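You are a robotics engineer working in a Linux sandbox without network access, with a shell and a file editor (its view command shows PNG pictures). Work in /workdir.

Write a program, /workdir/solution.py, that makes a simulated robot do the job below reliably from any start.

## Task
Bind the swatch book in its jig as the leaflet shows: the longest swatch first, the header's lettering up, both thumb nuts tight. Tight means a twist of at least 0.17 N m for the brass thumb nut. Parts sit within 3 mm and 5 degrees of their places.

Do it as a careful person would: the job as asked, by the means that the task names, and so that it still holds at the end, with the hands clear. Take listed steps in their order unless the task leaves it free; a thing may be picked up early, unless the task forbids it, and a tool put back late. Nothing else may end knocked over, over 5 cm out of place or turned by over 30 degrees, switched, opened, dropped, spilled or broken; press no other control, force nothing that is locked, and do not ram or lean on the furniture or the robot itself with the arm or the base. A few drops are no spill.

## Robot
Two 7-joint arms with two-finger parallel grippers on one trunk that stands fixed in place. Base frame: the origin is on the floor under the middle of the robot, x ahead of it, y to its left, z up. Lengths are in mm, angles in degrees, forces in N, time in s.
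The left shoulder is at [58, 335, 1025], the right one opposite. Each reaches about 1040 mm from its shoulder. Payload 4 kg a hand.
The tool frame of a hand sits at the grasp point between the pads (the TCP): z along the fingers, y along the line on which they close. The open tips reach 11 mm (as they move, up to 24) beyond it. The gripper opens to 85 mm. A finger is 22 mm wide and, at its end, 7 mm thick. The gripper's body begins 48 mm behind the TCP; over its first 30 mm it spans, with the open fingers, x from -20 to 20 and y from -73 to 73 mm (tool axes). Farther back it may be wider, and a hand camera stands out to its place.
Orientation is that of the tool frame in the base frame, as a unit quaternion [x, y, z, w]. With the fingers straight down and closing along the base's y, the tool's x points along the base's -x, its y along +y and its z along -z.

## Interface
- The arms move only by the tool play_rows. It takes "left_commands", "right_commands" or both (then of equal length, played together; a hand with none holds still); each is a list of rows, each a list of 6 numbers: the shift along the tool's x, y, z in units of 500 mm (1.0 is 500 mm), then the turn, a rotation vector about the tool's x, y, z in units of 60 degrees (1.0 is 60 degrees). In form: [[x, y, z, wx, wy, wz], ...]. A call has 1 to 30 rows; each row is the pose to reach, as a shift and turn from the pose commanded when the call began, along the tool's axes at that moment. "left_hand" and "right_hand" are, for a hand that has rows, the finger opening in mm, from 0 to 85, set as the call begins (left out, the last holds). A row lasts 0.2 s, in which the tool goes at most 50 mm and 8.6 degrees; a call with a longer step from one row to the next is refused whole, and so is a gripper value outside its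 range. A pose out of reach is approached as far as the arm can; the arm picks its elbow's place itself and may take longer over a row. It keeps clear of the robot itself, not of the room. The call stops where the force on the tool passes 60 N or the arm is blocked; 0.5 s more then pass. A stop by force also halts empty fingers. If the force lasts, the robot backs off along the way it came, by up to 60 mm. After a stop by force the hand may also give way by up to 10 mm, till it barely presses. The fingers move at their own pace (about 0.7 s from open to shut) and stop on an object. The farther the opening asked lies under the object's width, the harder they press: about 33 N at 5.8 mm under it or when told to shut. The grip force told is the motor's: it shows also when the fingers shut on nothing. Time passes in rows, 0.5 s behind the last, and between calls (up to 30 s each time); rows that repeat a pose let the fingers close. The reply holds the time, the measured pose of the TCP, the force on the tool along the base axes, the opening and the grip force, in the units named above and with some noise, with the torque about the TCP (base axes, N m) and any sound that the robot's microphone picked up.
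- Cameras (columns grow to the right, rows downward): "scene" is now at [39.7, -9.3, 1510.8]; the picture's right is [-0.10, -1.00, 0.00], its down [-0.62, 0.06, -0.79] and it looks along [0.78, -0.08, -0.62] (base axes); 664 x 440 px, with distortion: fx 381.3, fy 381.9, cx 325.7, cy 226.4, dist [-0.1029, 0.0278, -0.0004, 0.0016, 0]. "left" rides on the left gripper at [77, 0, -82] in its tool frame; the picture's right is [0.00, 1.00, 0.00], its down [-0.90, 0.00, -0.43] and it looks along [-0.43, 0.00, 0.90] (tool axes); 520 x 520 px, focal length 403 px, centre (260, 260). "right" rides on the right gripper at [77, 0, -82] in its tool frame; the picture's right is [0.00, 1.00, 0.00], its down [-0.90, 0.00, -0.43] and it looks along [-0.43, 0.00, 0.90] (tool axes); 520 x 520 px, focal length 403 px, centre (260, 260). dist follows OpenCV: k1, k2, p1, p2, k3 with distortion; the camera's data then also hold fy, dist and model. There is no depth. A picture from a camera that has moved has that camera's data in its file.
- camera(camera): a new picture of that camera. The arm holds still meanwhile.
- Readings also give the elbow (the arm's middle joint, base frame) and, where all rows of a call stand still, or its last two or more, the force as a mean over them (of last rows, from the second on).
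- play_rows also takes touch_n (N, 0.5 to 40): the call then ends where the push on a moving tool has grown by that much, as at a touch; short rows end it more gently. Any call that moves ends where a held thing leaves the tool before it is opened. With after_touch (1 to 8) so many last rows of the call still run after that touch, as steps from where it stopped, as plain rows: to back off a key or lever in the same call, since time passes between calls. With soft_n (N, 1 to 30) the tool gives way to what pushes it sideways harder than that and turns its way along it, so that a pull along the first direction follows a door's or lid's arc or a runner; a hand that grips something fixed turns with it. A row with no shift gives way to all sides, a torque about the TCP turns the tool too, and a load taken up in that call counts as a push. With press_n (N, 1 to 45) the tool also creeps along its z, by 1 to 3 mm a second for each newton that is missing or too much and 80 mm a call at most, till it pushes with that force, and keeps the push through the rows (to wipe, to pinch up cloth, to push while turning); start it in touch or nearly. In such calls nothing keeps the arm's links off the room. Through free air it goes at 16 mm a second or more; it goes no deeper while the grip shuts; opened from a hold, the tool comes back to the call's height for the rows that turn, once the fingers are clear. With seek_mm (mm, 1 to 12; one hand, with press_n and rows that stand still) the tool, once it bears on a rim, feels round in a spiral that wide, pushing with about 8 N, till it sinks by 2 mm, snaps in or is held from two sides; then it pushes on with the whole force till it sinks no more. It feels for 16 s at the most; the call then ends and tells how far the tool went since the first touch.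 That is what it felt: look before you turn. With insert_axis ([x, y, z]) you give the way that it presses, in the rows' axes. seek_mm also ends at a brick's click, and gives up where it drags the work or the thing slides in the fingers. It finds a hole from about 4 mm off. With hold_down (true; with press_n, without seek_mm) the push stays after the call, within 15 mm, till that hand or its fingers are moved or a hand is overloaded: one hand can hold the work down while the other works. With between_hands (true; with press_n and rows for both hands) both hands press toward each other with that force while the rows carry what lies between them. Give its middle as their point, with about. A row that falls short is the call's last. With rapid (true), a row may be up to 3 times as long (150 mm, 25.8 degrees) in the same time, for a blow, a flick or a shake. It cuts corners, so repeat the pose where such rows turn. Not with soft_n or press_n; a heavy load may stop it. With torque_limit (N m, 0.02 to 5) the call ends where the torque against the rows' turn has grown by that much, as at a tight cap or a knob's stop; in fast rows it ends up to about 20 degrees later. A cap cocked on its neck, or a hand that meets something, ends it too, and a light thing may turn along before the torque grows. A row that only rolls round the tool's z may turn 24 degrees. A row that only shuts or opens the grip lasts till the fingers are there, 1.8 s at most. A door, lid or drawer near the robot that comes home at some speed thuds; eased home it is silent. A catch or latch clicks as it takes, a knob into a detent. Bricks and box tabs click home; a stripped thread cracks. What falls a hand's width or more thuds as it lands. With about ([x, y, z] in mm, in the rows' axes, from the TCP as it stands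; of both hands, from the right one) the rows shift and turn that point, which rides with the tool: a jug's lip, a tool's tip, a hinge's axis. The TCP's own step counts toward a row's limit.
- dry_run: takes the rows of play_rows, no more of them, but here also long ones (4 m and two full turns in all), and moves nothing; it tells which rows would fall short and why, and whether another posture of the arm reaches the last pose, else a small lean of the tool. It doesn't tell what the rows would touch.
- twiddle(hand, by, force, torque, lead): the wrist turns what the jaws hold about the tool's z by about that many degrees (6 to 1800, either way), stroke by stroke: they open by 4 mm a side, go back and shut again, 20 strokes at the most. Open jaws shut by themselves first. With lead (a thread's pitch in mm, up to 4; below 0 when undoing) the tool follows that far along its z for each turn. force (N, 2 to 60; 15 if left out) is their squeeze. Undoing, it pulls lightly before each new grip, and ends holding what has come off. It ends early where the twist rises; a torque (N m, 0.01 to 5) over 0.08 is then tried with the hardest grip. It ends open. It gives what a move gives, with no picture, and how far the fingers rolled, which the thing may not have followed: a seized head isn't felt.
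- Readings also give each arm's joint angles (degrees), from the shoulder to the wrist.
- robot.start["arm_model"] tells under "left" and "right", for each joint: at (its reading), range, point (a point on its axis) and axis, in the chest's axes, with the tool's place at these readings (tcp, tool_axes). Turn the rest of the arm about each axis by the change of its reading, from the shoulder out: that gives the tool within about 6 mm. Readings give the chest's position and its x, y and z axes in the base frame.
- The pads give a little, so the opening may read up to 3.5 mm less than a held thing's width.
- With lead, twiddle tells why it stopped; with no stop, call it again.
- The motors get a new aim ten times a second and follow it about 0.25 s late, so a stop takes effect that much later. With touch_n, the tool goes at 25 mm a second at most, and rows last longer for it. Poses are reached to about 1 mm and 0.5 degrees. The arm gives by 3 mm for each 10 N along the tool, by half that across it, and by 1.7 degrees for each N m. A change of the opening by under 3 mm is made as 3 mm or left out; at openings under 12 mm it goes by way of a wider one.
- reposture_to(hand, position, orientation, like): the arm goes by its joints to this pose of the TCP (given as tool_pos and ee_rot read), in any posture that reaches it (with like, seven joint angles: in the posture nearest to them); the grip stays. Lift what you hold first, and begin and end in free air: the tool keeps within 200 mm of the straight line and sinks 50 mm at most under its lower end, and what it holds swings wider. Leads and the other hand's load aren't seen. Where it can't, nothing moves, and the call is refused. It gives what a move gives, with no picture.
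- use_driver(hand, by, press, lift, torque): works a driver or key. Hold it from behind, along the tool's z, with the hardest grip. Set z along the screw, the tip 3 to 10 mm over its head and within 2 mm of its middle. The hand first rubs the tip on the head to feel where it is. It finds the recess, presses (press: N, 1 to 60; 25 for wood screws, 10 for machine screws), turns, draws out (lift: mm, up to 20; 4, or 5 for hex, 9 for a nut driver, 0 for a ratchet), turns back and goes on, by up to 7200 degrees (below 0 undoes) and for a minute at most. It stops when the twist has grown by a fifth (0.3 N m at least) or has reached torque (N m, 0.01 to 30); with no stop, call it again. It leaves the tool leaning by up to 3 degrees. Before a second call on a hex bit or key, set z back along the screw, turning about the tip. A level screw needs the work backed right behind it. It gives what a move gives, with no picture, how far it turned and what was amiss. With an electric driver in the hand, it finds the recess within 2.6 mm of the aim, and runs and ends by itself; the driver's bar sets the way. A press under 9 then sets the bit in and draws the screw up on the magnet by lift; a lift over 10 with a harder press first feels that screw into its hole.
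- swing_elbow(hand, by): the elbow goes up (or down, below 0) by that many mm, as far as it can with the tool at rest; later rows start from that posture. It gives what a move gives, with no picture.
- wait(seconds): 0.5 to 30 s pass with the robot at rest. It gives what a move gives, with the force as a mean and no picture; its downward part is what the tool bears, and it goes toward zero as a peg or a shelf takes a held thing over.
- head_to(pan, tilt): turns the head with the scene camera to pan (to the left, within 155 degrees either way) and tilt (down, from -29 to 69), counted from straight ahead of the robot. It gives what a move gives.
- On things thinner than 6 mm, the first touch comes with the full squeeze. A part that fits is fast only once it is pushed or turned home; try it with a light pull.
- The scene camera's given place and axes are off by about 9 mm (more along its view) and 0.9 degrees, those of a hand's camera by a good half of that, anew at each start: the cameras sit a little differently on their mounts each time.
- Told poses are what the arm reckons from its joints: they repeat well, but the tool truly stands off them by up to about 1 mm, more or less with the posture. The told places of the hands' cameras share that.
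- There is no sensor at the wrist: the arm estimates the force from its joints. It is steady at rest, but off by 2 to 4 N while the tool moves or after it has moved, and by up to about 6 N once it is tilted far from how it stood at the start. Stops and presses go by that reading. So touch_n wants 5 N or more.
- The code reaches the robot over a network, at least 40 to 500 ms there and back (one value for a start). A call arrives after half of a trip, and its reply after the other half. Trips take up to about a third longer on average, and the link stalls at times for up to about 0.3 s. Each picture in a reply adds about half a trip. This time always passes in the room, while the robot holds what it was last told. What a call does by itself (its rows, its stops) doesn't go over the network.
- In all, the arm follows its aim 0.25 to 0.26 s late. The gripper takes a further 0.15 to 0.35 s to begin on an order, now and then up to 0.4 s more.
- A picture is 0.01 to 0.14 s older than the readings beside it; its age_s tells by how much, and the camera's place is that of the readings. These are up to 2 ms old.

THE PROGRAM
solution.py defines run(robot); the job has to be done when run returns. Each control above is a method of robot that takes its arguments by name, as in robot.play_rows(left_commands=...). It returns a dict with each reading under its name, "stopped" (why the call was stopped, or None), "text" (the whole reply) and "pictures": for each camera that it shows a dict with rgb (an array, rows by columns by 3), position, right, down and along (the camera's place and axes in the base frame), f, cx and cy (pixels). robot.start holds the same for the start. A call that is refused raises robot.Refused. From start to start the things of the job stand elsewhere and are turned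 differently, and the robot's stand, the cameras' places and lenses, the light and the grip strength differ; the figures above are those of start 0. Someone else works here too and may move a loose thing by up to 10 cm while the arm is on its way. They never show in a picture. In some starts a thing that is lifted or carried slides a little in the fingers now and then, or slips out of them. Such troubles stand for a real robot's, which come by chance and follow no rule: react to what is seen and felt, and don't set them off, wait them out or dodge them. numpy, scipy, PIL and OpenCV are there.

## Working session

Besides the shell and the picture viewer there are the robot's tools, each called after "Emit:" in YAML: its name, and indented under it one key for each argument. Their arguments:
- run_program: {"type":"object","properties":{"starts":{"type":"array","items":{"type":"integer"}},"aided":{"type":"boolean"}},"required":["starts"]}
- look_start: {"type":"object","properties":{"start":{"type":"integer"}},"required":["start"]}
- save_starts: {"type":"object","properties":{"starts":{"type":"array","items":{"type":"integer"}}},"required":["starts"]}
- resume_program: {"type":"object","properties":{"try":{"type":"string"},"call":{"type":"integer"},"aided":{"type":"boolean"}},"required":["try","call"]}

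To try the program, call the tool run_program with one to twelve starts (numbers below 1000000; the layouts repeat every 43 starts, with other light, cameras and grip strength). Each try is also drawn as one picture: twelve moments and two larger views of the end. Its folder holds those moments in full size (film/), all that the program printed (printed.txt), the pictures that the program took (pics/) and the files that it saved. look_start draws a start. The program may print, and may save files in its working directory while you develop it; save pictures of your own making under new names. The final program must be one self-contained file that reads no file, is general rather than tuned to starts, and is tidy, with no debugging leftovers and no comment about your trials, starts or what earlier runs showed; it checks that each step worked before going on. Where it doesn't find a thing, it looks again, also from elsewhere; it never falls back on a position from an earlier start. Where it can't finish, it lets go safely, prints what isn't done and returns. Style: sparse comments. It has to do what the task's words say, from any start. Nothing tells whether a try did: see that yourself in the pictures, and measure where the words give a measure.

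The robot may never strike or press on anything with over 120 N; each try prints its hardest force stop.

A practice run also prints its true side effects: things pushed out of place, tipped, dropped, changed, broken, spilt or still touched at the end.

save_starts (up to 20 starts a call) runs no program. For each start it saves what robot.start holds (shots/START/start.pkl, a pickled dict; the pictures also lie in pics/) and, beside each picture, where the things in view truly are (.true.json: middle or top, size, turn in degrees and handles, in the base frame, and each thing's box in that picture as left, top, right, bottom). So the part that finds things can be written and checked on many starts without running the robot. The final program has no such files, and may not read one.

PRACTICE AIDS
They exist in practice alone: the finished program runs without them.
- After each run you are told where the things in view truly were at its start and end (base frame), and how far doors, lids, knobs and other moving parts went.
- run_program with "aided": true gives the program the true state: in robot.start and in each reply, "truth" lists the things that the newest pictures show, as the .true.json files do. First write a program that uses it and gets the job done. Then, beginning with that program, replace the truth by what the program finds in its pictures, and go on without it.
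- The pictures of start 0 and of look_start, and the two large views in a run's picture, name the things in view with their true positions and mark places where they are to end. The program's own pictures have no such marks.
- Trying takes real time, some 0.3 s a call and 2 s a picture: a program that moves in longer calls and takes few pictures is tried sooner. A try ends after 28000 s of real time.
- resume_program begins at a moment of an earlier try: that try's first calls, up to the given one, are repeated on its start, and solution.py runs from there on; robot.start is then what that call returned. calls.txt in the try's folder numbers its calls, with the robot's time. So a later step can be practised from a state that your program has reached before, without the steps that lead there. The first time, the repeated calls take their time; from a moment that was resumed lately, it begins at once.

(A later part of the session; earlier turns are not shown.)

View /workdir/pics/a.png

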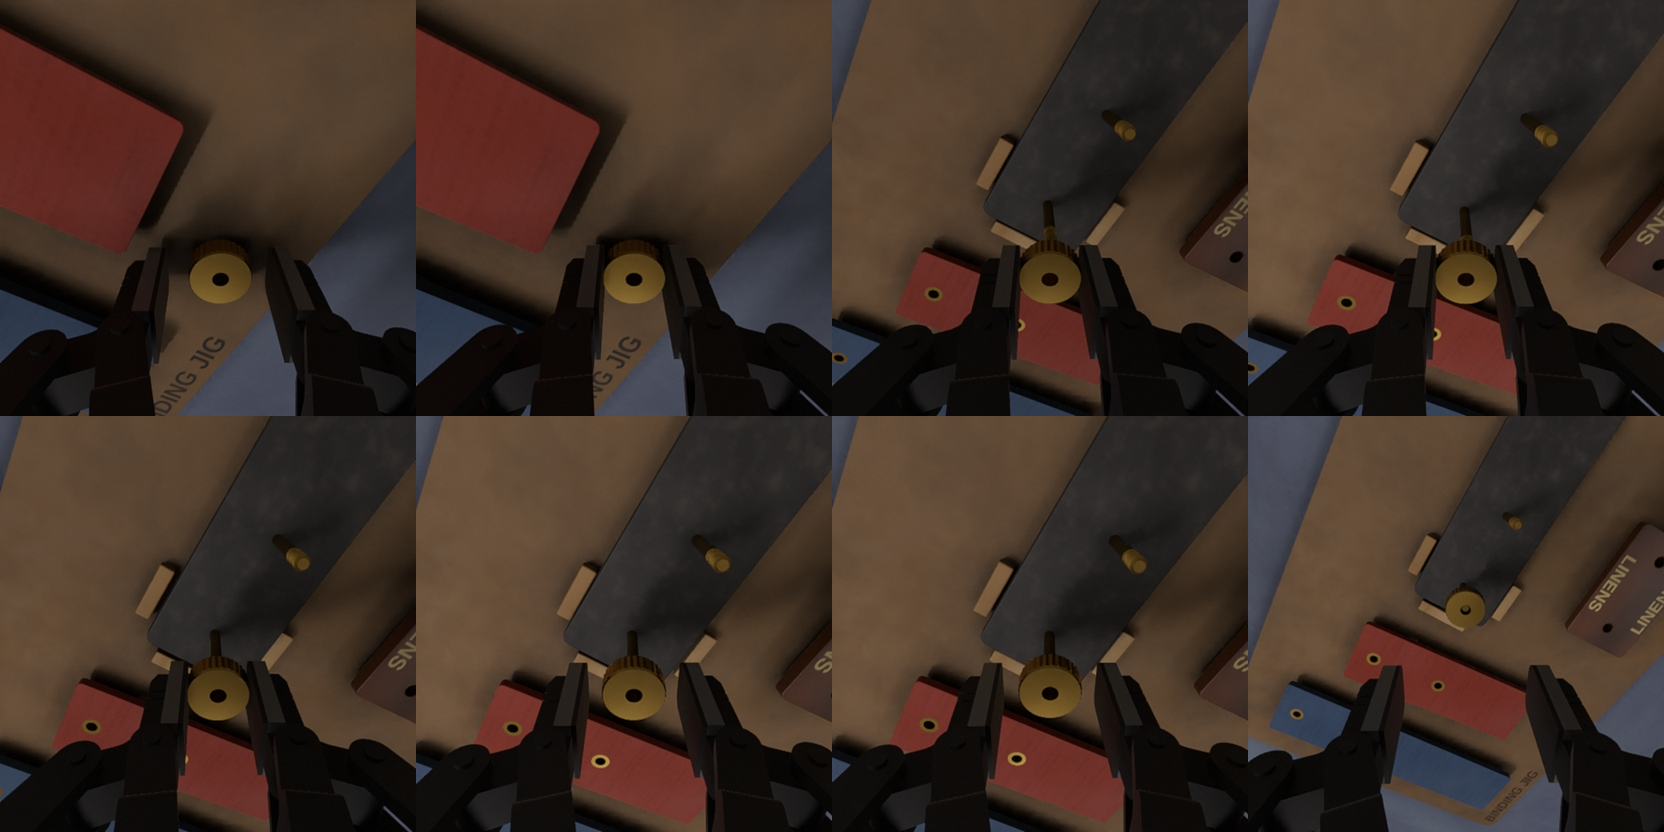

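```bash
cd /workdir; cat > dev/reach.py <<'EOF'
import numpy as np
S={'L':np.array([60,330,1025.]),'R':np.array([60,-330,1025.])}
def wrist(tip, axis, th, roll):
    # axis: unit vector tail->holes ; th>0: wrist toward tail ; roll: wrist toward left of axis
    n=np.array([-axis[1],axis[0],0]); t,r=np.radians([th,roll])
    return tip+330*(-np.sin(t)*axis+np.cos(t)*(np.sin(r)*n+np.cos(r)*np.array([0,0,1.])))
for xb in (650,700,750):
  for yb in (-180,-130,-80,-30,20,70):
    out=[]
    for name,L,dy in (('blue',225,275),('cream',190,-185),('red',155,185),('yel',120,-275)):
        res=[]
        for arm in 'LR':
            for roll in (0,3):
                us=[]
                for u in range(-150,460,5):
                    s=np.clip(u-100,30,L-20); 
                    if abs(u-s)>330*.77: continue
                    th=np.degrees(np.arcsin((u-s)/330))
                    a=np.array([1.,0,0]); w1=wrist(np.array([xb+L/2-s,yb+dy,775.]),a,th,0)
                    a=np.array([0,1.,0]); w2=wrist(np.array([xb+30,yb+123-s,810.]),a,th,roll)
                    if max(np.linalg.norm(w1-S[arm]),np.linalg.norm(w2-S[arm]))<728: us.append(u)
                if us: res.append(f'{arm}{roll}:{min(us)}..{max(us)}'); break
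        out.append(f'{name} '+' '.join(res).ljust(26))
    print(xb,str(yb).ljust(5),'|'.join(out))
EOF
python3 dev/reach.py
```

```text
650 -180  blue R0:120..455               |cream R0:-35..420               |red R0:30..385                |yel R0:-60..350               
650 -130  blue L0:5..25 R0:155..455      |cream R0:-35..420               |red L0:0..25 R0:55..385       |yel R0:-40..350               
650 -80   blue L0:-5..75 R0:205..455     |cream R0:10..420                |red L0:-20..75 R0:90..385     |yel R0:10..350                
650 -30   blue L0:-15..130 R0:265..455   |cream R0:60..420                |red L0:-35..130 R0:130..385   |yel R0:60..350                
650 20    blue L0:-20..180 R0:335..455   |cream L0:160..180 R0:110..420   |red L0:-45..180 R0:180..385   |yel R0:110..350               
650 70    blue L0:-20..230 R0:430..455   |cream L0:115..230 R0:155..420   |red L0:-50..230 R0:240..385   |yel L0:165..230 R0:155..350   
700 -180  blue R0:165..455               |cream R0:15..420                |red R0:80..385                |yel R0:15..350                
700 -130  blue R0:205..455               |cream R0:65..420                |red R0:105..385               |yel R0:65..350                
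700 -80   blue R0:255..455               |cream R0:110..420               |red R0:140..385               |yel R0:110..350               
700 -30   blue L3:35..60 R0:315..455     |cream R0:160..420               |red L0:20..20 R0:180..385     |yel R0:160..350               
700 20    blue L0:30..70 R0:385..455     |cream R0:210..420               |red L0:5..70 R0:230..385      |yel R0:210..350               
700 70    blue L0:30..125                |cream L3:165..165 R0:260..420   |red L0:0..125 R0:290..385     |yel R0:250..350               
750 -180  blue R0:235..330               |cream R0:235..365               |red R0:235..380               |yel R0:220..350               
750 -130  blue R0:285..425               |cream R0:280..420               |red R0:265..385               |yel R0:250..350               
750 -80   blue R0:325..455               |cream R0:310..420               |red R0:295..385               |yel R0:285..350               
750 -30   blue R0:360..455               |cream R0:340..420               |red R0:330..385               |yel R0:320..350               
750 20    blue R0:430..455               |cream R0:375..420               |red R0:370..385               |yel R3:305..350               
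750 70    blue                           |cream R0:420..420               |red R3:355..385               |yel                           
```

```bash
cd /workdir; cat > dev/motion1.py <<'EOF'
import numpy as np, pickle
from scipy.spatial.transform import Rotation as Rot
def ori(head=0.0, pitch=0.0, roll=0.0):
    return Rot.from_euler('ZXY', [head, 180+roll, pitch], degrees=True).as_matrix()
def ext(w):
    return 11 + np.sqrt(57.5**2 - (37-(85-w)/2)**2) - 44
LOG=[]
class Arm:
    def __init__(s, robot, h):
        s.r=robot; s.h=h; s.last=robot.start
        p,R=s.pose(); q=s.last[h+'_joint angles']
        sh=np.array([60,330 if h=='left' else -330]); az=np.degrees(np.arctan2(p[1]-sh[1],p[0]-sh[0]))
        g=az+(-q[6] if h=='left' else q[6])
        s.p=p; s.a=np.array([180. if g>0 else -180.,0,0])
    def pose(s):
        return np.array(s.last[s.h+'_tool_pos'], float), Rot.from_quat(s.last[s.h+'_ee_rot']).as_matrix()
    def play(s, poses, width=None, **kw):
        for i in range(0,len(poses),30):
            R0=ori(*s.a); part=poses[i:i+30]
            rows=[list(R0.T@(p-s.p)/500)+list(Rot.from_matrix(R0.T@ori(*a)).as_rotvec(degrees=True)/60) for p,a in part]
            k={s.h+'_commands':rows}
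            if width is not None: k[s.h+'_hand']=width
            s.last=s.r.play_rows(**k,**kw)
            ex=[l[:250] for l in s.last['text'].split('\n') if not l.startswith(('left_','right_','chest','head','time')) and 'allow a turn' not in l]
            if ex: print('   >',ex)
            if s.last['stopped']:
                p,R=s.pose()
                d=[np.linalg.norm(p-q)+3*np.degrees(Rot.from_matrix(R.T@ori(*a)).magnitude()) for q,a in part]
                a=part[int(np.argmin(d))][1]
                e=Rot.from_matrix(R).as_euler('ZXY',degrees=True)
                s.p=p; s.a=np.array([a[0]+(e[0]-a[0]+180)%360-180,a[1],a[2]]); break
            s.p,s.a=part[-1]
        return s.last
    def line(s,p,a,step=45.,turn=8.):
        p=np.array(p,float); a=np.array(list(a)+[0]*(3-len(a)),float)
        n=max(1,int(np.ceil(max(np.linalg.norm(p-s.p)/step,np.linalg.norm(a-s.a)/turn))))
        return [(s.p+(p-s.p)*k/n,s.a+(a-s.a)*k/n) for k in range(1,n+1)]
    def go(s,p,a=None,width=None,step=45.,turn=8.,hold=0,**kw):
        L=s.line(p,s.a if a is None else a,step,turn)
        return s.play(L+[L[-1]]*hold,width,**kw)
    def grip(s,w,n=1): return s.play([(s.p,s.a)]*n,w)
    def show(s,tag=''):
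        L=s.last; h=s.h; p,R=s.pose()
        print(tag,'t',L['time'],'p',L[h+'_tool_pos'],'e',(p-s.p).round(1),Rot.from_matrix(R@ori(*s.a).T).as_rotvec(degrees=True).round(2),'F',L[h+'_contact_force'],'M',L[h+'_moment'],'w',L[h+'_width'],'g',L[h+'_finger_force'],'q',np.round(L[h+'_joint angles']).astype(int).tolist())
    def pic(s,tag=''):
        r=s.r.camera(camera=s.h); LOG.append((tag,s.h,r,{k:v for k,v in s.last.items() if k!='pictures'})); s.shot=r; return r
def things(r, name):
    T = r['truth']; T = T['things'] if isinstance(T, dict) else T
    return [t for t in T if t['name'].startswith(name)]
def brief(r, *names):
    return [(t['centre'], t['yaw'], t['tilt']) for n in names for t in things(r, n)]
def save(): pickle.dump(LOG,open('log.pkl','wb'))
def corner(w,a,ahead=0.):
    R=ori(*a); c=R@np.array([-11*np.sign(a[1]),0,ext(w)]); d=np.array([np.cos(np.radians(a[0])),np.sin(np.radians(a[0])),0])
    return c+ahead*d
EOF
cat > dev/e3.py <<'EOF'
def run(robot):
    Lh,Rh=Arm(robot,'left'),Arm(robot,'right')
    J = np.array(things(robot.start,'walnut')[0]['centre']) + [80,-50,0]; J[2] = 0
    print(Lh.a,Rh.a)
    Lh.go([350,560,1000],[Lh.a[0]/2]); Lh.show()
    Rh.go([500,-300,950],[20,15]); Rh.show()
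    rng=np.random.default_rng(0)
    p0=Rh.p.copy()
    for i in range(8):
        Rh.go(p0+rng.normal(size=3)*(0.6 if i>3 else 0),hold=i%2*2); Rh.show('tiny')
    for i in range(2):
        Rh.last=robot.wait(seconds=1.0); Rh.show('wait')
    z=760
    for name,L,dy,s,th,roll in (('blue',225,275,200,46,0),('cream',190,-185,130,35,3),('red',155,185,110,40,4)):
        a=[0,th,0]; g=J+[750-J[0]+L/2-s,dy,758.]; g[0]=J[0]+L/2-s
        Rh.go(g-corner(54,a)+[0,0,60],a,width=70,hold=1); Rh.show('over'); Rh.pic()
        Rh.go(g-corner(54,a),step=20,hold=1); Rh.show('down')
        Rh.grip(0); Rh.show('grip'); print(brief(Rh.pic(),name))
        Rh.go(Rh.p+[0,0,70],step=25); Rh.show('up'); print(brief(Rh.pic(),name))
        a=[90,th,roll]; g=J+[30,123-s,804-2+6.]
        Rh.go(g-corner(54,a)+[-40,0,20],a); Rh.show('near')
        Rh.go(g-corner(54,a),a,step=15,hold=2); Rh.show('hover'); print(brief(Rh.pic(),name,'swatch book b'))
        Rh.go(Rh.p+[0,0,-10],step=2,touch_n=5); Rh.show('in'); print(brief(Rh.pic(),name,'swatch book b'))
        if Rh.last['stopped']:
            Rh.last=robot.play_rows(right_commands=[[0]*6]*3,press_n=6,seek_mm=3,insert_axis=list(ori(*Rh.a).T@[0,0,-1.])); print(Rh.last['text'][-420:]); Rh.p=Rh.pose()[0]
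            Rh.show('seek'); print(brief(Rh.pic(),name,'swatch book b'))
        q=Rh.p.copy(); q[2]=z+1+27*np.sin(np.radians(roll))-corner(54,a)[2]
        Rh.go(q,step=4,touch_n=8); Rh.show('seat'); print(brief(Rh.pic(),name,'swatch book b'))
        Rh.grip(70); Rh.show('open'); print(brief(Rh.pic(),name,'swatch book b'))
        Rh.go(Rh.p+[-20,-10,70],step=25); Rh.show('away'); print(brief(Rh.pic(),name,'swatch book b'))
        z+=6
    save()
EOF
cat dev/motion1.py dev/e3.py > solution.py; python3 -c "
exec(open('dev/motion1.py').read())
print(ori(90,30,4).round(2), corner(54,[0,45,0]))"
```

```text
[[ 0.03  1.   -0.06]
 [ 0.87 -0.    0.5 ]
 [ 0.5  -0.07 -0.86]] [ 6.59671690e+00 -2.71296815e-15 -2.21530661e+01]
```

```bash
cd /workdir; sed -i 's/a=\[90,th,roll\]/a=[90,th,-roll]/' dev/e3.py; cat dev/motion1.py dev/e3.py > solution.py
```

```text
(no output)
```

Emit:
run_program:
  starts: [8]
  aided: true

```text
start 8: the program ran to its end; ended at 74 s after 66 calls; force stops 0; side effects: none; picture: runs/006_start8/film.png
truly, at the start (base frame, mm): blue linen swatch middle [750.0, 295.0, 763.0], turned 180.0 degrees; cream linen swatch middle [750.0, -165.0, 763.0], turned 180.0 degrees; red linen swatch middle [750.0, 205.0, 763.0], turned 180.0 degrees; yellow linen swatch middle [750.0, -255.0, 763.0], turned 180.0 degrees; walnut header middle [670.0, 70.0, 764.0], turned -90.0 degrees; brass thumb nut middle [782.0, -314.0, 759.0], turned 3.0 degrees; brass thumb nut middle [659.0, -38.0, 759.0], turned 38.0 degrees
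truly, at the end (base frame, mm): blue linen swatch middle [772.0, 31.0, 788.0], turned -104.0 degrees; cream linen swatch middle [813.0, 43.0, 787.0], turned -87.0 degrees; red linen swatch middle [750.0, 205.0, 763.0], turned 180.0 degrees; yellow linen swatch middle [750.0, -255.0, 763.0], turned 180.0 degrees; walnut header middle [670.0, 70.0, 764.0], turned -90.0 degrees; brass thumb nut middle [782.0, -314.0, 759.0], turned 3.0 degrees; brass thumb nut middle [659.0, -38.0, 759.0], turned 38.0 degrees; swatch book back middle [781.0, 20.0, 778.0], turned -90.0 degrees; binding jig middle [750.0, 20.0, 750.0], turned -90.0 degrees; swatch book leaflet middle [1036.0, 18.0, 873.0], turned -85.0 degrees; staple strip middle [1003.0, -259.0, 749.0], turned -75.0 degrees; tape measure middle [998.0, 296.0, 773.0], turned -74.0 degrees; staple box middle [1009.0, -285.0, 754.0], turned -77.0 degrees; staple strip middle [1013.0, -284.0, 749.0], turned -78.0 degrees; staple strip middle [1022.0, -308.0, 749.0], turned -74.0 degrees
ach, approached as far as the arm can: row 1 (row 1: joint 4 at its end (1 is at the shoulder); short by 15.0 mm and 7.0 degrees)']
over t 61.9 p [784.3, 14.8, 847.6] e [  71.4 -190.2    7. ] [-6.18  1.16 90.4 ] F [0.5, -1.4, -1.4] M [0.41, -0.09, 0.06] w 70.4 g 0.2 q [13, 85, -62, 1, 28, 84, 78]
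down t 63.4 p [785.8, 12.4, 802.6] e [  72.9 -192.6   22. ] [-5.42  1.   90.55] F [-2.2, 1.2, 15.3] M [0.21, 0.5, 0.1] w 71.6 g 5.3 q [12, 88, -62, 4, 27, 80, 80]
grip t 65.2 p [780.8, 9.7, 806.4] e [  67.9 -195.3   25.8] [-5.03  1.39 91.09] F [-13.2, -4.4, 21.6] M [0.0, 0.93, 0.25] w 54.0 g 58.9 q [11, 87, -62, 6, 27, 80, 79]
[([750.0, 205.0, 763.0], 180.0, 0)]
up t 66.5 p [783.3, 15.8, 856.7] e [  70.4 -189.2    6.1] [-6.59  1.   90.43] F [0.7, -0.9, -2.7] M [0.25, 0.06, 0.03] w 54.0 g 57.2 q [12, 83, -60, 4, 27, 82, 77]
[([750.0, 205.0, 763.0], 180.0, 0)]
   > ['right hand out of reach, approached as far as the arm can: row 1 (row 1: joint 4 at its end (1 is at the shoulder); short by 15.0 mm and 8.0 degrees)']
near t 67.4 p [783.3, 15.6, 856.8] e [ 44.9 -12.8   6.2] [-4.68  0.45  0.36] F [0.9, -1.2, -2.5] M [0.28, 0.06, 0.06] w 54.0 g 58.1 q [12, 83, -60, 4, 27, 82, 77]
   > ['right hand out of reach, approached as far as the arm can: row 1 (row 1: joint 4 at its end (1 is at the shoulder); short by 12.0 mm and 0.0 degrees)']
hover t 68.2 p [785.2, 15.1, 855.8] e [  6.8 -13.3  25.2] [-4.68  0.24  0.45] F [0.9, -1.2, -0.6] M [0.21, 0.05, 0.08] w 54.0 g 57.0 q [13, 84, -60, 1, 27, 84, 78]
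[([750.0, 205.0, 763.0], 180.0, 0), ([781.0, 20.0, 778.0], -90.0, 0)]
in t 69.9 p [785.2, 14.6, 844.8] e [  6.8 -13.8  24.2] [-4.68  0.45  0.36] F [0.7, 0.3, 0.2] M [0.03, 0.02, -0.04] w 54.0 g 57.7 q [11, 84, -62, 6, 28, 81, 77]
[([750.0, 205.0, 763.0], 180.0, 0), ([781.0, 20.0, 778.0], -90.0, 0)]
seat t 71.7 p [784.6, 12.2, 821.5] e [  6.2 -16.2  24. ] [-4.68  0.45  0.36] F [1.4, 0.3, 0.4] M [-0.1, 0.03, -0.01] w 54.0 g 57.1 q [9, 85, -62, 11, 28, 76, 77]
[([750.0, 205.0, 763.0], 180.0, 0), ([781.0, 20.0, 778.0], -90.0, 0)]
open t 73.0 p [784.6, 12.4, 821.9] e [  6.2 -16.   24.4] [-4.67  0.35  0.15] F [1.4, 0.3, 0.6] M [-0.07, 0.03, 0.0] w 70.0 g 0.1 q [9, 85, -62, 11, 28, 77, 77]
[([750.0, 205.0, 763.0], 180.0, 0), ([781.0, 20.0, 778.0], -90.0, 0)]
away t 74.3 p [764.7, 7.8, 892.5] e [  6.3 -10.6  25. ] [-4.67  0.35  0.15] F [0.9, -0.9, -1.2] M [0.2, 0.03, 0.06] w 70.0 g 0.1 q [4, 77, -65, 23, 30, 76, 70]
[([750.0, 205.0, 763.0], 180.0, 0), ([781.0, 20.0, 778.0], -90.0, 0)]
```

```bash
cd /workdir; cat runs/006*/printed.txt | cut -c1-260
```

```text
[-180.    0.    0.] [-180.    0.    0.]
 t 3.0 p [349.4, 560.2, 1000.0] e [-0.6  0.2  0. ] [ 0.   -0.    0.16] F [3.2, 1.4, -0.9] M [-0.12, 0.37, 0.07] w 85.2 g 0.0 q [-74, 16, -46, 102, 13, 67, 115]
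 t 9.0 p [498.9, -299.0, 950.4] e [-1.1  1.   0.4] [0.11 0.08 0.23] F [0.5, 0.4, -0.5] M [-0.17, 0.17, -0.18] w 85.2 g 0.1 q [-15, 16, -20, 110, 1, 40, 17]
tiny t 9.8 p [498.9, -299.3, 950.8] e [-1.1  0.7  0.8] [0.11 0.08 0.23] F [0.7, 0.4, -0.6] M [-0.19, 0.18, -0.2] w 85.2 g 0.2 q [-16, 16, -20, 110, 1, 40, 17]
tiny t 10.9 p [498.9, -299.3, 950.8] e [-1.1  0.7  0.8] [0.11 0.08 0.23] F [0.8, 0.4, -0.6] M [-0.19, 0.19, -0.19] w 85.2 g 0.1 q [-16, 16, -20, 110, 1, 40, 17]
tiny t 11.7 p [498.9, -299.3, 950.8] e [-1.1  0.7  0.8] [0.11 0.08 0.23] F [0.8, 0.4, -0.5] M [-0.19, 0.19, -0.2] w 85.2 g 0.1 q [-16, 16, -20, 110, 1, 40, 17]
tiny t 12.9 p [498.9, -299.3, 950.8] e [-1.1  0.7  0.8] [0.11 0.08 0.23] F [0.8, 0.4, -0.5] M [-0.18, 0.19, -0.2] w 85.2 g 0.1 q [-16, 16, -20, 110, 1, 40, 17]
tiny t 13.7 p [497.8, -298.9, 949.7] e [-0.8  1.2  0.4] [0.11 0.08 0.23] F [1.9, -0.4, 0.7] M [-0.07, 0.42, -0.19] w 85.2 g 0.0 q [-15, 16, -20, 110, 1, 40, 17]
tiny t 14.8 p [498.3, -298.9, 950.1] e [-1.3  1.4  0.3] [0.11 0.08 0.23] F [2.0, -0.2, 1.3] M [-0.16, 0.5, -0.09] w 85.2 g 0.2 q [-15, 16, -20, 110, 1, 40, 17]
tiny t 15.6 p [499.4, -298.3, 950.2] e [-0.8  1.1  0.3] [0.11 0.08 0.23] F [1.7, 0.6, 2.4] M [-0.22, 0.44, -0.15] w 85.2 g 0.0 q [-15, 16, -20, 110, 1, 40, 16]
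tiny t 16.8 p [499.8, -299.9, 950.5] e [-1.   0.5  0.3] [0.11 0.08 0.23] F [0.5, 1.2, 1.9] M [-0.29, 0.19, -0.13] w 85.2 g 0.1 q [-16, 16, -20, 110, 1, 40, 17]
wait t 18.3 p [499.8, -299.9, 950.6] e [-1.   0.5  0.4] [0.11 0.08 0.23] F [0.4, 1.2, 1.9] M [-0.29, 0.18, -0.12] w 85.2 g 0.1 q [-16, 16, -20, 110, 1, 40, 17]
wait t 19.9 p [499.8, -299.9, 950.6] e [-1.   0.5  0.4] [0.11 0.08 0.23] F [0.4, 1.2, 1.9] M [-0.29, 0.18, -0.13] w 85.2 g 0.1 q [-16, 16, -20, 110, 1, 40, 17]
over t 24.0 p [652.3, 296.8, 841.6] e [-3.2  1.8  1.6] [0.23 0.35 0.35] F [0.4, -0.8, 1.7] M [0.12, 0.51, 0.04] w 70.4 g 0.2 q [62, 80, 21, 18, 22, 61, -69]
down t 25.5 p [651.9, 296.6, 782.4] e [-3.6  1.6  2.4] [0.23 0.2  0.35] F [0.5, -1.0, 1.4] M [-0.06, 0.43, 0.1] w 70.4 g 0.0 q [62, 84, 22, 19, 22, 57, -73]
grip t 27.4 p [652.1, 296.9, 782.4] e [-3.4  1.9  2.4] [0.23 0.35 0.35] F [0.1, 0.3, 1.9] M [-0.07, 0.46, -0.1] w 54.0 g 57.7 q [62, 85, 22, 18, 22, 58, -73]
[([752.0, 294.0, 763.0], 178.0, 0)]
up t 28.8 p [652.1, 296.2, 852.3] e [-3.4  1.2  2.3] [0.23 0.35 0.35] F [1.1, 1.0, 1.9] M [-0.26, 0.66, -0.34] w 54.0 g 58.0 q [62, 79, 20, 17, 22, 62, -68]
[([752.0, 294.0, 834.0], 178.0, 0)]
near t 33.3 p [738.1, -62.4, 851.3] e [-1.9  1.6  1.3] [0.31 0.02 0.36] F [1.8, -0.4, -2.3] M [0.17, 0.05, 0.17] w 54.0 g 57.8 q [-14, 87, -88, 42, 44, 70, 69]
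hover t 34.8 p [778.2, -61.7, 831.0] e [-1.8  2.3  1. ] [0.31 0.02 0.36] F [0.5, 2.2, -1.5] M [-0.16, 0.07, -0.21] w 54.0 g 58.3 q [-5, 89, -88, 21, 42, 78, 79]
[([782.0, 38.0, 811.0], -92.0, 0), ([780.0, 20.0, 778.0], -90.0, 0)]
in t 36.5 p [778.0, -61.5, 821.1] e [-2.   2.5  1.1] [0.82 0.02 0.36] F [-0.3, 0.4, 2.5] M [0.18, -0.07, -0.01] w 54.0 g 58.1 q [-5, 90, -88, 21, 42, 78, 79]
[([782.0, 38.0, 805.0], -92.0, 3), ([780.0, 20.0, 778.0], -90.0, 0)]
seat t 39.2 p [778.5, -61.8, 789.3] e [-1.5  2.2  6.3] [ 0.75 -0.26  0.42] F [-2.2, -0.7, 7.7] M [0.07, -0.24, 0.1] w 54.0 g 58.1 q [-5, 92, -87, 21, 42, 76, 82]
[([782.0, 34.0, 797.0], -92.0, 17), ([780.0, 20.0, 778.0], -90.0, 0)]
open t 40.9 p [778.5, -61.9, 789.1] e [-1.5  2.1  6.1] [ 0.72 -0.3   0.49] F [0.0, 0.1, 0.4] M [0.01, -0.15, -0.05] w 70.8 g 0.1 q [-5, 92, -87, 22, 42, 76, 82]
[([782.0, 34.0, 797.0], -92.0, 18), ([780.0, 20.0, 778.0], -90.0, 0)]
away t 42.2 p [757.8, -72.8, 853.3] e [-2.2  1.2  0.3] [ 0.21 -0.02  0.26] F [1.1, 0.6, -0.9] M [0.04, -0.03, 0.15] w 70.8 g 0.0 q [-11, 86, -86, 34, 40, 74, 73]
[([782.0, 34.0, 797.0], -92.0, 18), ([780.0, 20.0, 778.0], -90.0, 0)]
over t 45.5 p [711.0, -162.7, 842.5] e [-1.4  2.3  1.5] [ 0.4  -0.17  0.25] F [0.2, 0.2, 2.2] M [-0.11, 0.46, -0.04] w 70.8 g 0.1 q [27, 44, 13, 95, 14, 9, -34]
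down t 47.0 p [710.3, -162.8, 782.1] e [-2.1  2.2  1.1] [ 0.22 -0.02  0.43] F [0.0, -0.8, 1.5] M [0.05, 0.4, -0.04] w 70.8 g 0.1 q [29, 51, 15, 96, 13, 2, -35]
grip t 49.1 p [710.2, -163.3, 782.2] e [-2.2  1.7  1.2] [ 0.26 -0.02  0.32] F [-0.2, -0.3, 1.5] M [0.02, 0.4, -0.07] w 54.0 g 58.0 q [29, 51, 15, 96, 13, 2, -35]
[([751.0, -164.0, 763.0], 179.0, 0)]
up t 50.4 p [710.1, -163.4, 851.8] e [-2.3  1.6  0.8] [0.26 0.09 0.32] F [1.0, 0.8, 0.2] M [-0.15, 0.36, -0.3] w 54.0 g 58.5 q [27, 43, 13, 94, 14, 11, -32]
[([750.0, -164.0, 833.0], 179.0, 0)]
near t 53.5 p [736.8, 11.9, 852.1] e [-2.   1.5  1.2] [0.07 0.19 0.3 ] F [0.1, -0.7, -0.5] M [0.13, 0.06, -0.03] w 54.0 g 58.3 q [-1, 76, -63, 39, 30, 65, 66]
hover t 55.0 p [776.5, 13.0, 832.7] e [-2.3  2.6  1.8] [0.5  0.26 0.34] F [-0.8, 0.0, 2.6] M [0.14, -0.16, 0.09] w 54.0 g 58.3 q [7, 83, -63, 16, 29, 75, 74]
[([779.0, 53.0, 814.0], -91.0, 3), ([780.0, 20.0, 778.0], -90.0, 0)]
in t 56.7 p [777.2, 13.2, 823.3] e [-1.6  2.8  2.4] [0.48 0.13 0.21] F [0.7, 0.7, 3.2] M [0.31, -0.11, 0.04] w 54.0 g 58.1 q [7, 84, -63, 17, 29, 74, 74]
[([779.0, 53.0, 807.0], -91.0, 6), ([780.0, 20.0, 778.0], -90.0, 0)]
   > ["stopped in row 7 (right hand): the force on the tool changed by as much as was asked; the commanded pose now lies on the row's line, as far along as the tool got"]
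seat t 58.7 p [777.8, 12.2, 813.4] e [0. 0. 0.] [   0.31    1.04 -179.96] F [-0.1, 0.9, 1.5] M [-0.11, -0.14, 0.08] w 54.0 g 57.7 q [6, 84, -62, 19, 29, 72, 74]
[([779.0, 51.0, 803.0], -90.0, 15), ([780.0, 20.0, 778.0], -90.0, 0)]
open t 60.0 p [776.5, 12.4, 813.1] e [-1.3  0.2 -0.3] [   0.19    0.35 -179.95] F [1.1, 1.1, -0.7] M [-0.03, -0.15, 0.02] w 70.4 g 0.1 q [6, 84, -62, 19, 29, 72, 74]
[([779.0, 51.0, 803.0], -90.0, 15), ([780.0, 20.0, 778.0], -90.0, 0)]
   > ['right hand out of reach, approached as far as the arm can: row 2 (row 2: joint 4 at its end (1 is at the shoulder); short by 13.0 mm and 0.0 degrees)']
away t 61.1 p [785.0, 16.9, 847.2] e [ 27.2  14.7 -36.2] [   0.19    0.35 -179.95] F [-0.2, -0.1, -1.7] M [0.24, -0.23, -0.04] w 70.4 g 0.0 q [13, 85, -62, 1, 28, 83, 78]
[([779.0, 51.0, 803.0], -90.0, 15), ([780.0, 20.0, 778.0], -90.0, 0)]
   > ['right hand out of reach, approached as far as the arm can: row 1 (row 1: joint 4 at its end (1 is at the shoulder); short by 15.0 mm and 7.0 degrees)']
over t 61.9 p [784.3, 14.8, 847.6] e [  71.4 -190.2    7. ] [-6.18  1.16 90.4 ] F [0.5, -1.4, -1.4] M [0.41, -0.09, 0.06] w 70.4 g 0.2 q [13, 85, -62, 1, 28, 84, 78]
down t 63.4 p [785.8, 12.4, 802.6] e [  72.9 -192.6   22. ] [-5.42  1.   90.55] F [-2.2, 1.2, 15.3] M [0.21, 0.5, 0.1] w 71.6 g 5.3 q [12, 88, -62, 4, 27, 80, 80]
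grip t 65.2 p [780.8, 9.7, 806.4] e [  67.9 -195.3   25.8] [-5.03  1.39 91.09] F [-13.2, -4.4, 21.6] M [0.0, 0.93, 0.25] w 54.0 g 58.9 q [11, 87, -62, 6, 27, 80, 79]
[([750.0, 205.0, 763.0], 180.0, 0)]
up t 66.5 p [783.3, 15.8, 856.7] e [  70.4 -189.2    6.1] [-6.59  1.   90.43] F [0.7, -0.9, -2.7] M [0.25, 0.06, 0.03] w 54.0 g 57.2 q [12, 83, -60, 4, 27, 82, 77]
[([750.0, 205.0, 763.0], 180.0, 0)]
   > ['right hand out of reach, approached as far as the arm can: row 1 (row 1: joint 4 at its end (1 is at the shoulder); short by 15.0 mm and 8.0 degrees)']
near t 67.4 p [783.3, 15.6, 856.8] e [ 44.9 -12.8   6.2] [-4.68  0.45  0.36] F [0.9, -1.2, -2.5] M [0.28, 0.06, 0.06] w 54.0 g 58.1 q [12, 83, -60, 4, 27, 82, 77]
   > ['right hand out of reach, approached as far as the arm can: row 1 (row 1: joint 4 at its end (1 is at the shoulder); short by 12.0 mm and 0.0 degrees)']
hover t 68.2 p [785.2, 15.1, 855.8] e [  6.8 -13.3  25.2] [-4.68  0.24  0.45] F [0.9, -1.2, -0.6] M [0.21, 0.05, 0.08] w 54.0 g 57.0 q [13, 84, -60, 1, 27, 84, 78]
[([750.0, 205.0, 763.0], 180.0, 0), ([781.0, 20.0, 778.0], -90.0, 0)]
in t 69.9 p [785.2, 14.6, 844.8] e [  6.8 -13.8  24.2] [-4.68  0.45  0.36] F [0.7, 0.3, 0.2] M [0.03, 0.02, -0.04] w 54.0 g 57.7 q [11, 84, -62, 6, 28, 81, 77]
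[([750.0, 205.0, 763.0], 180.0, 0), ([781.0, 20.0, 778.0], -90.0, 0)]
seat t 71.7 p [784.6, 12.2, 821.5] e [  6.2 -16.2  24. ] [-4.68  0.45  0.36] F [1.4, 0.3, 0.4] M [-0.1, 0.03, -0.01] w 54.0 g 57.1 q [9, 85, -62, 11, 28, 76, 77]
[([750.0, 205.0, 763.0], 180.0, 0), ([781.0, 20.0, 778.0], -90.0, 0)]
open t 73.0 p [784.6, 12.4, 821.9] e [  6.2 -16.   24.4] [-4.67  0.35  0.15] F [1.4, 0.3, 0.6] M [-0.07, 0.03, 0.0] w 70.0 g 0.1 q [9, 85, -62, 11, 28, 77, 77]
[([750.0, 205.0, 763.0], 180.0, 0), ([781.0, 20.0, 778.0], -90.0, 0)]
away t 74.3 p [764.7, 7.8, 892.5] e [  6.3 -10.6  25. ] [-4.67  0.35  0.15] F [0.9, -0.9, -1.2] M [0.2, 0.03, 0.06] w 70.0 g 0.1 q [4, 77, -65, 23, 30, 76, 70]
[([750.0, 205.0, 763.0], 180.0, 0), ([781.0, 20.0, 778.0], -90.0, 0)]
```

```bash
cd /workdir; python3 - <<'EOF'
s=open('dev/motion1.py').read()
s=s.replace("""                p,R=s.pose()
                d=[np.linalg.norm(p-q)+3*np.degrees(Rot.from_matrix(R.T@ori(*a)).magnitude()) for q,a in part]
                a=part[int(np.argmin(d))][1]
                e=Rot.from_matrix(R).as_euler('ZXY',degrees=True)
                s.p=p; s.a=np.array([a[0]+(e[0]-a[0]+180)%360-180,a[1],a[2]]); break
            s.p,s.a=part[-1]
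""","""                p,R=s.pose(); s.p=p; s.a=angles(R,(s.a[0]+part[-1][1][0])/2); break
            s.p,s.a=part[-1]
            if free:
                p,R=s.pose(); s.p=(s.p+p)/2; s.a=(s.a+angles(R,s.a[0]))/2
""").replace("def play(s, poses, width=None, **kw)","def play(s, poses, width=None, free=True, **kw)")
s=s.replace("LOG=[]","""def angles(R,near):
    h,r,p=Rot.from_matrix(R@np.diag([1.,-1,-1])).as_euler('ZXY',degrees=True)
    return np.array([near+(h-near+180)%360-180,-p,r])
LOG=[]""")
open('dev/motion1.py','w').write(s)
exec(s)
print(angles(ori(100,30,-4),90),angles(ori(-170,-30,7),170))
EOF
cat > dev/e4.py <<'EOF'
def look(A,target,a,dist,width=None,row=260):
    R=ori(*a); al=R@np.array([-0.4305,0,0.9026]); dn=R@np.array([-0.9026,0,-0.4305])
    d=al+dn*(row-260)/403.; d/=np.linalg.norm(d)
    p=np.array(target)-d*dist-R@np.array([77.,0,-82])
    A.go(p,a,width=width,hold=1); A.show()
def run(robot):
    Lh,Rh=Arm(robot,'left'),Arm(robot,'right')
    T=robot.start
    J = np.array(things(T,'walnut')[0]['centre']) + [80,-50,0]; J[2] = 0
    nuts=[np.array(t['centre']) for t in things(T,'brass')]
    PL,PR=[400,480,1000],[400,-560,1000]
    Lh.go(PL,[0,15]); Rh.go(PR,[0,15]); Lh.show(); Rh.show()
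    r=robot.camera(camera='scene'); LOG.append(('scene','scene',r,None))
    for A,sg,P in ((Lh,1,PL),(Rh,-1,PR)):
        for y in (290,95):
            look(A,J+[-20,sg*y,752],[0,25],300); A.pic('survey')
        c=J+[-80,50,769] if sg>0 else J+[30,-185,766]
        look(A,c,[0,25],165,row=220); A.pic('cal')
        look(A,c,[-65,25],165,width=50,row=220); A.pic('cal')
        look(A,c,[60,20],165,width=20,row=220); A.pic('cal')
        look(A,c,[0,0],175,width=85,row=220); A.pic('cal')
        A.go(A.p+[0,0,50])
        look(A,J+[30,77,804],[-sg*45,30],150,row=240); A.pic('posts')
        for n in nuts:
            if (n[1]>-100)==(sg>0):
                az=np.degrees(np.arctan2(n[1]-sg*330,n[0]-60))
                A.go(A.p+[0,0,30])
                look(A,n,[az,20],165); A.pic('nut')
                look(A,n,[az-60,0],170); A.pic('nut')
                look(A,n,[az+60,0],170); A.pic('nut')
                A.go(A.p+[0,0,30])
        A.go(P,[0,15])
    save()
EOF
cat dev/motion1.py dev/e4.py > solution.py
```

```text
[100.  30.  -4.] [190. -30.   7.]
```

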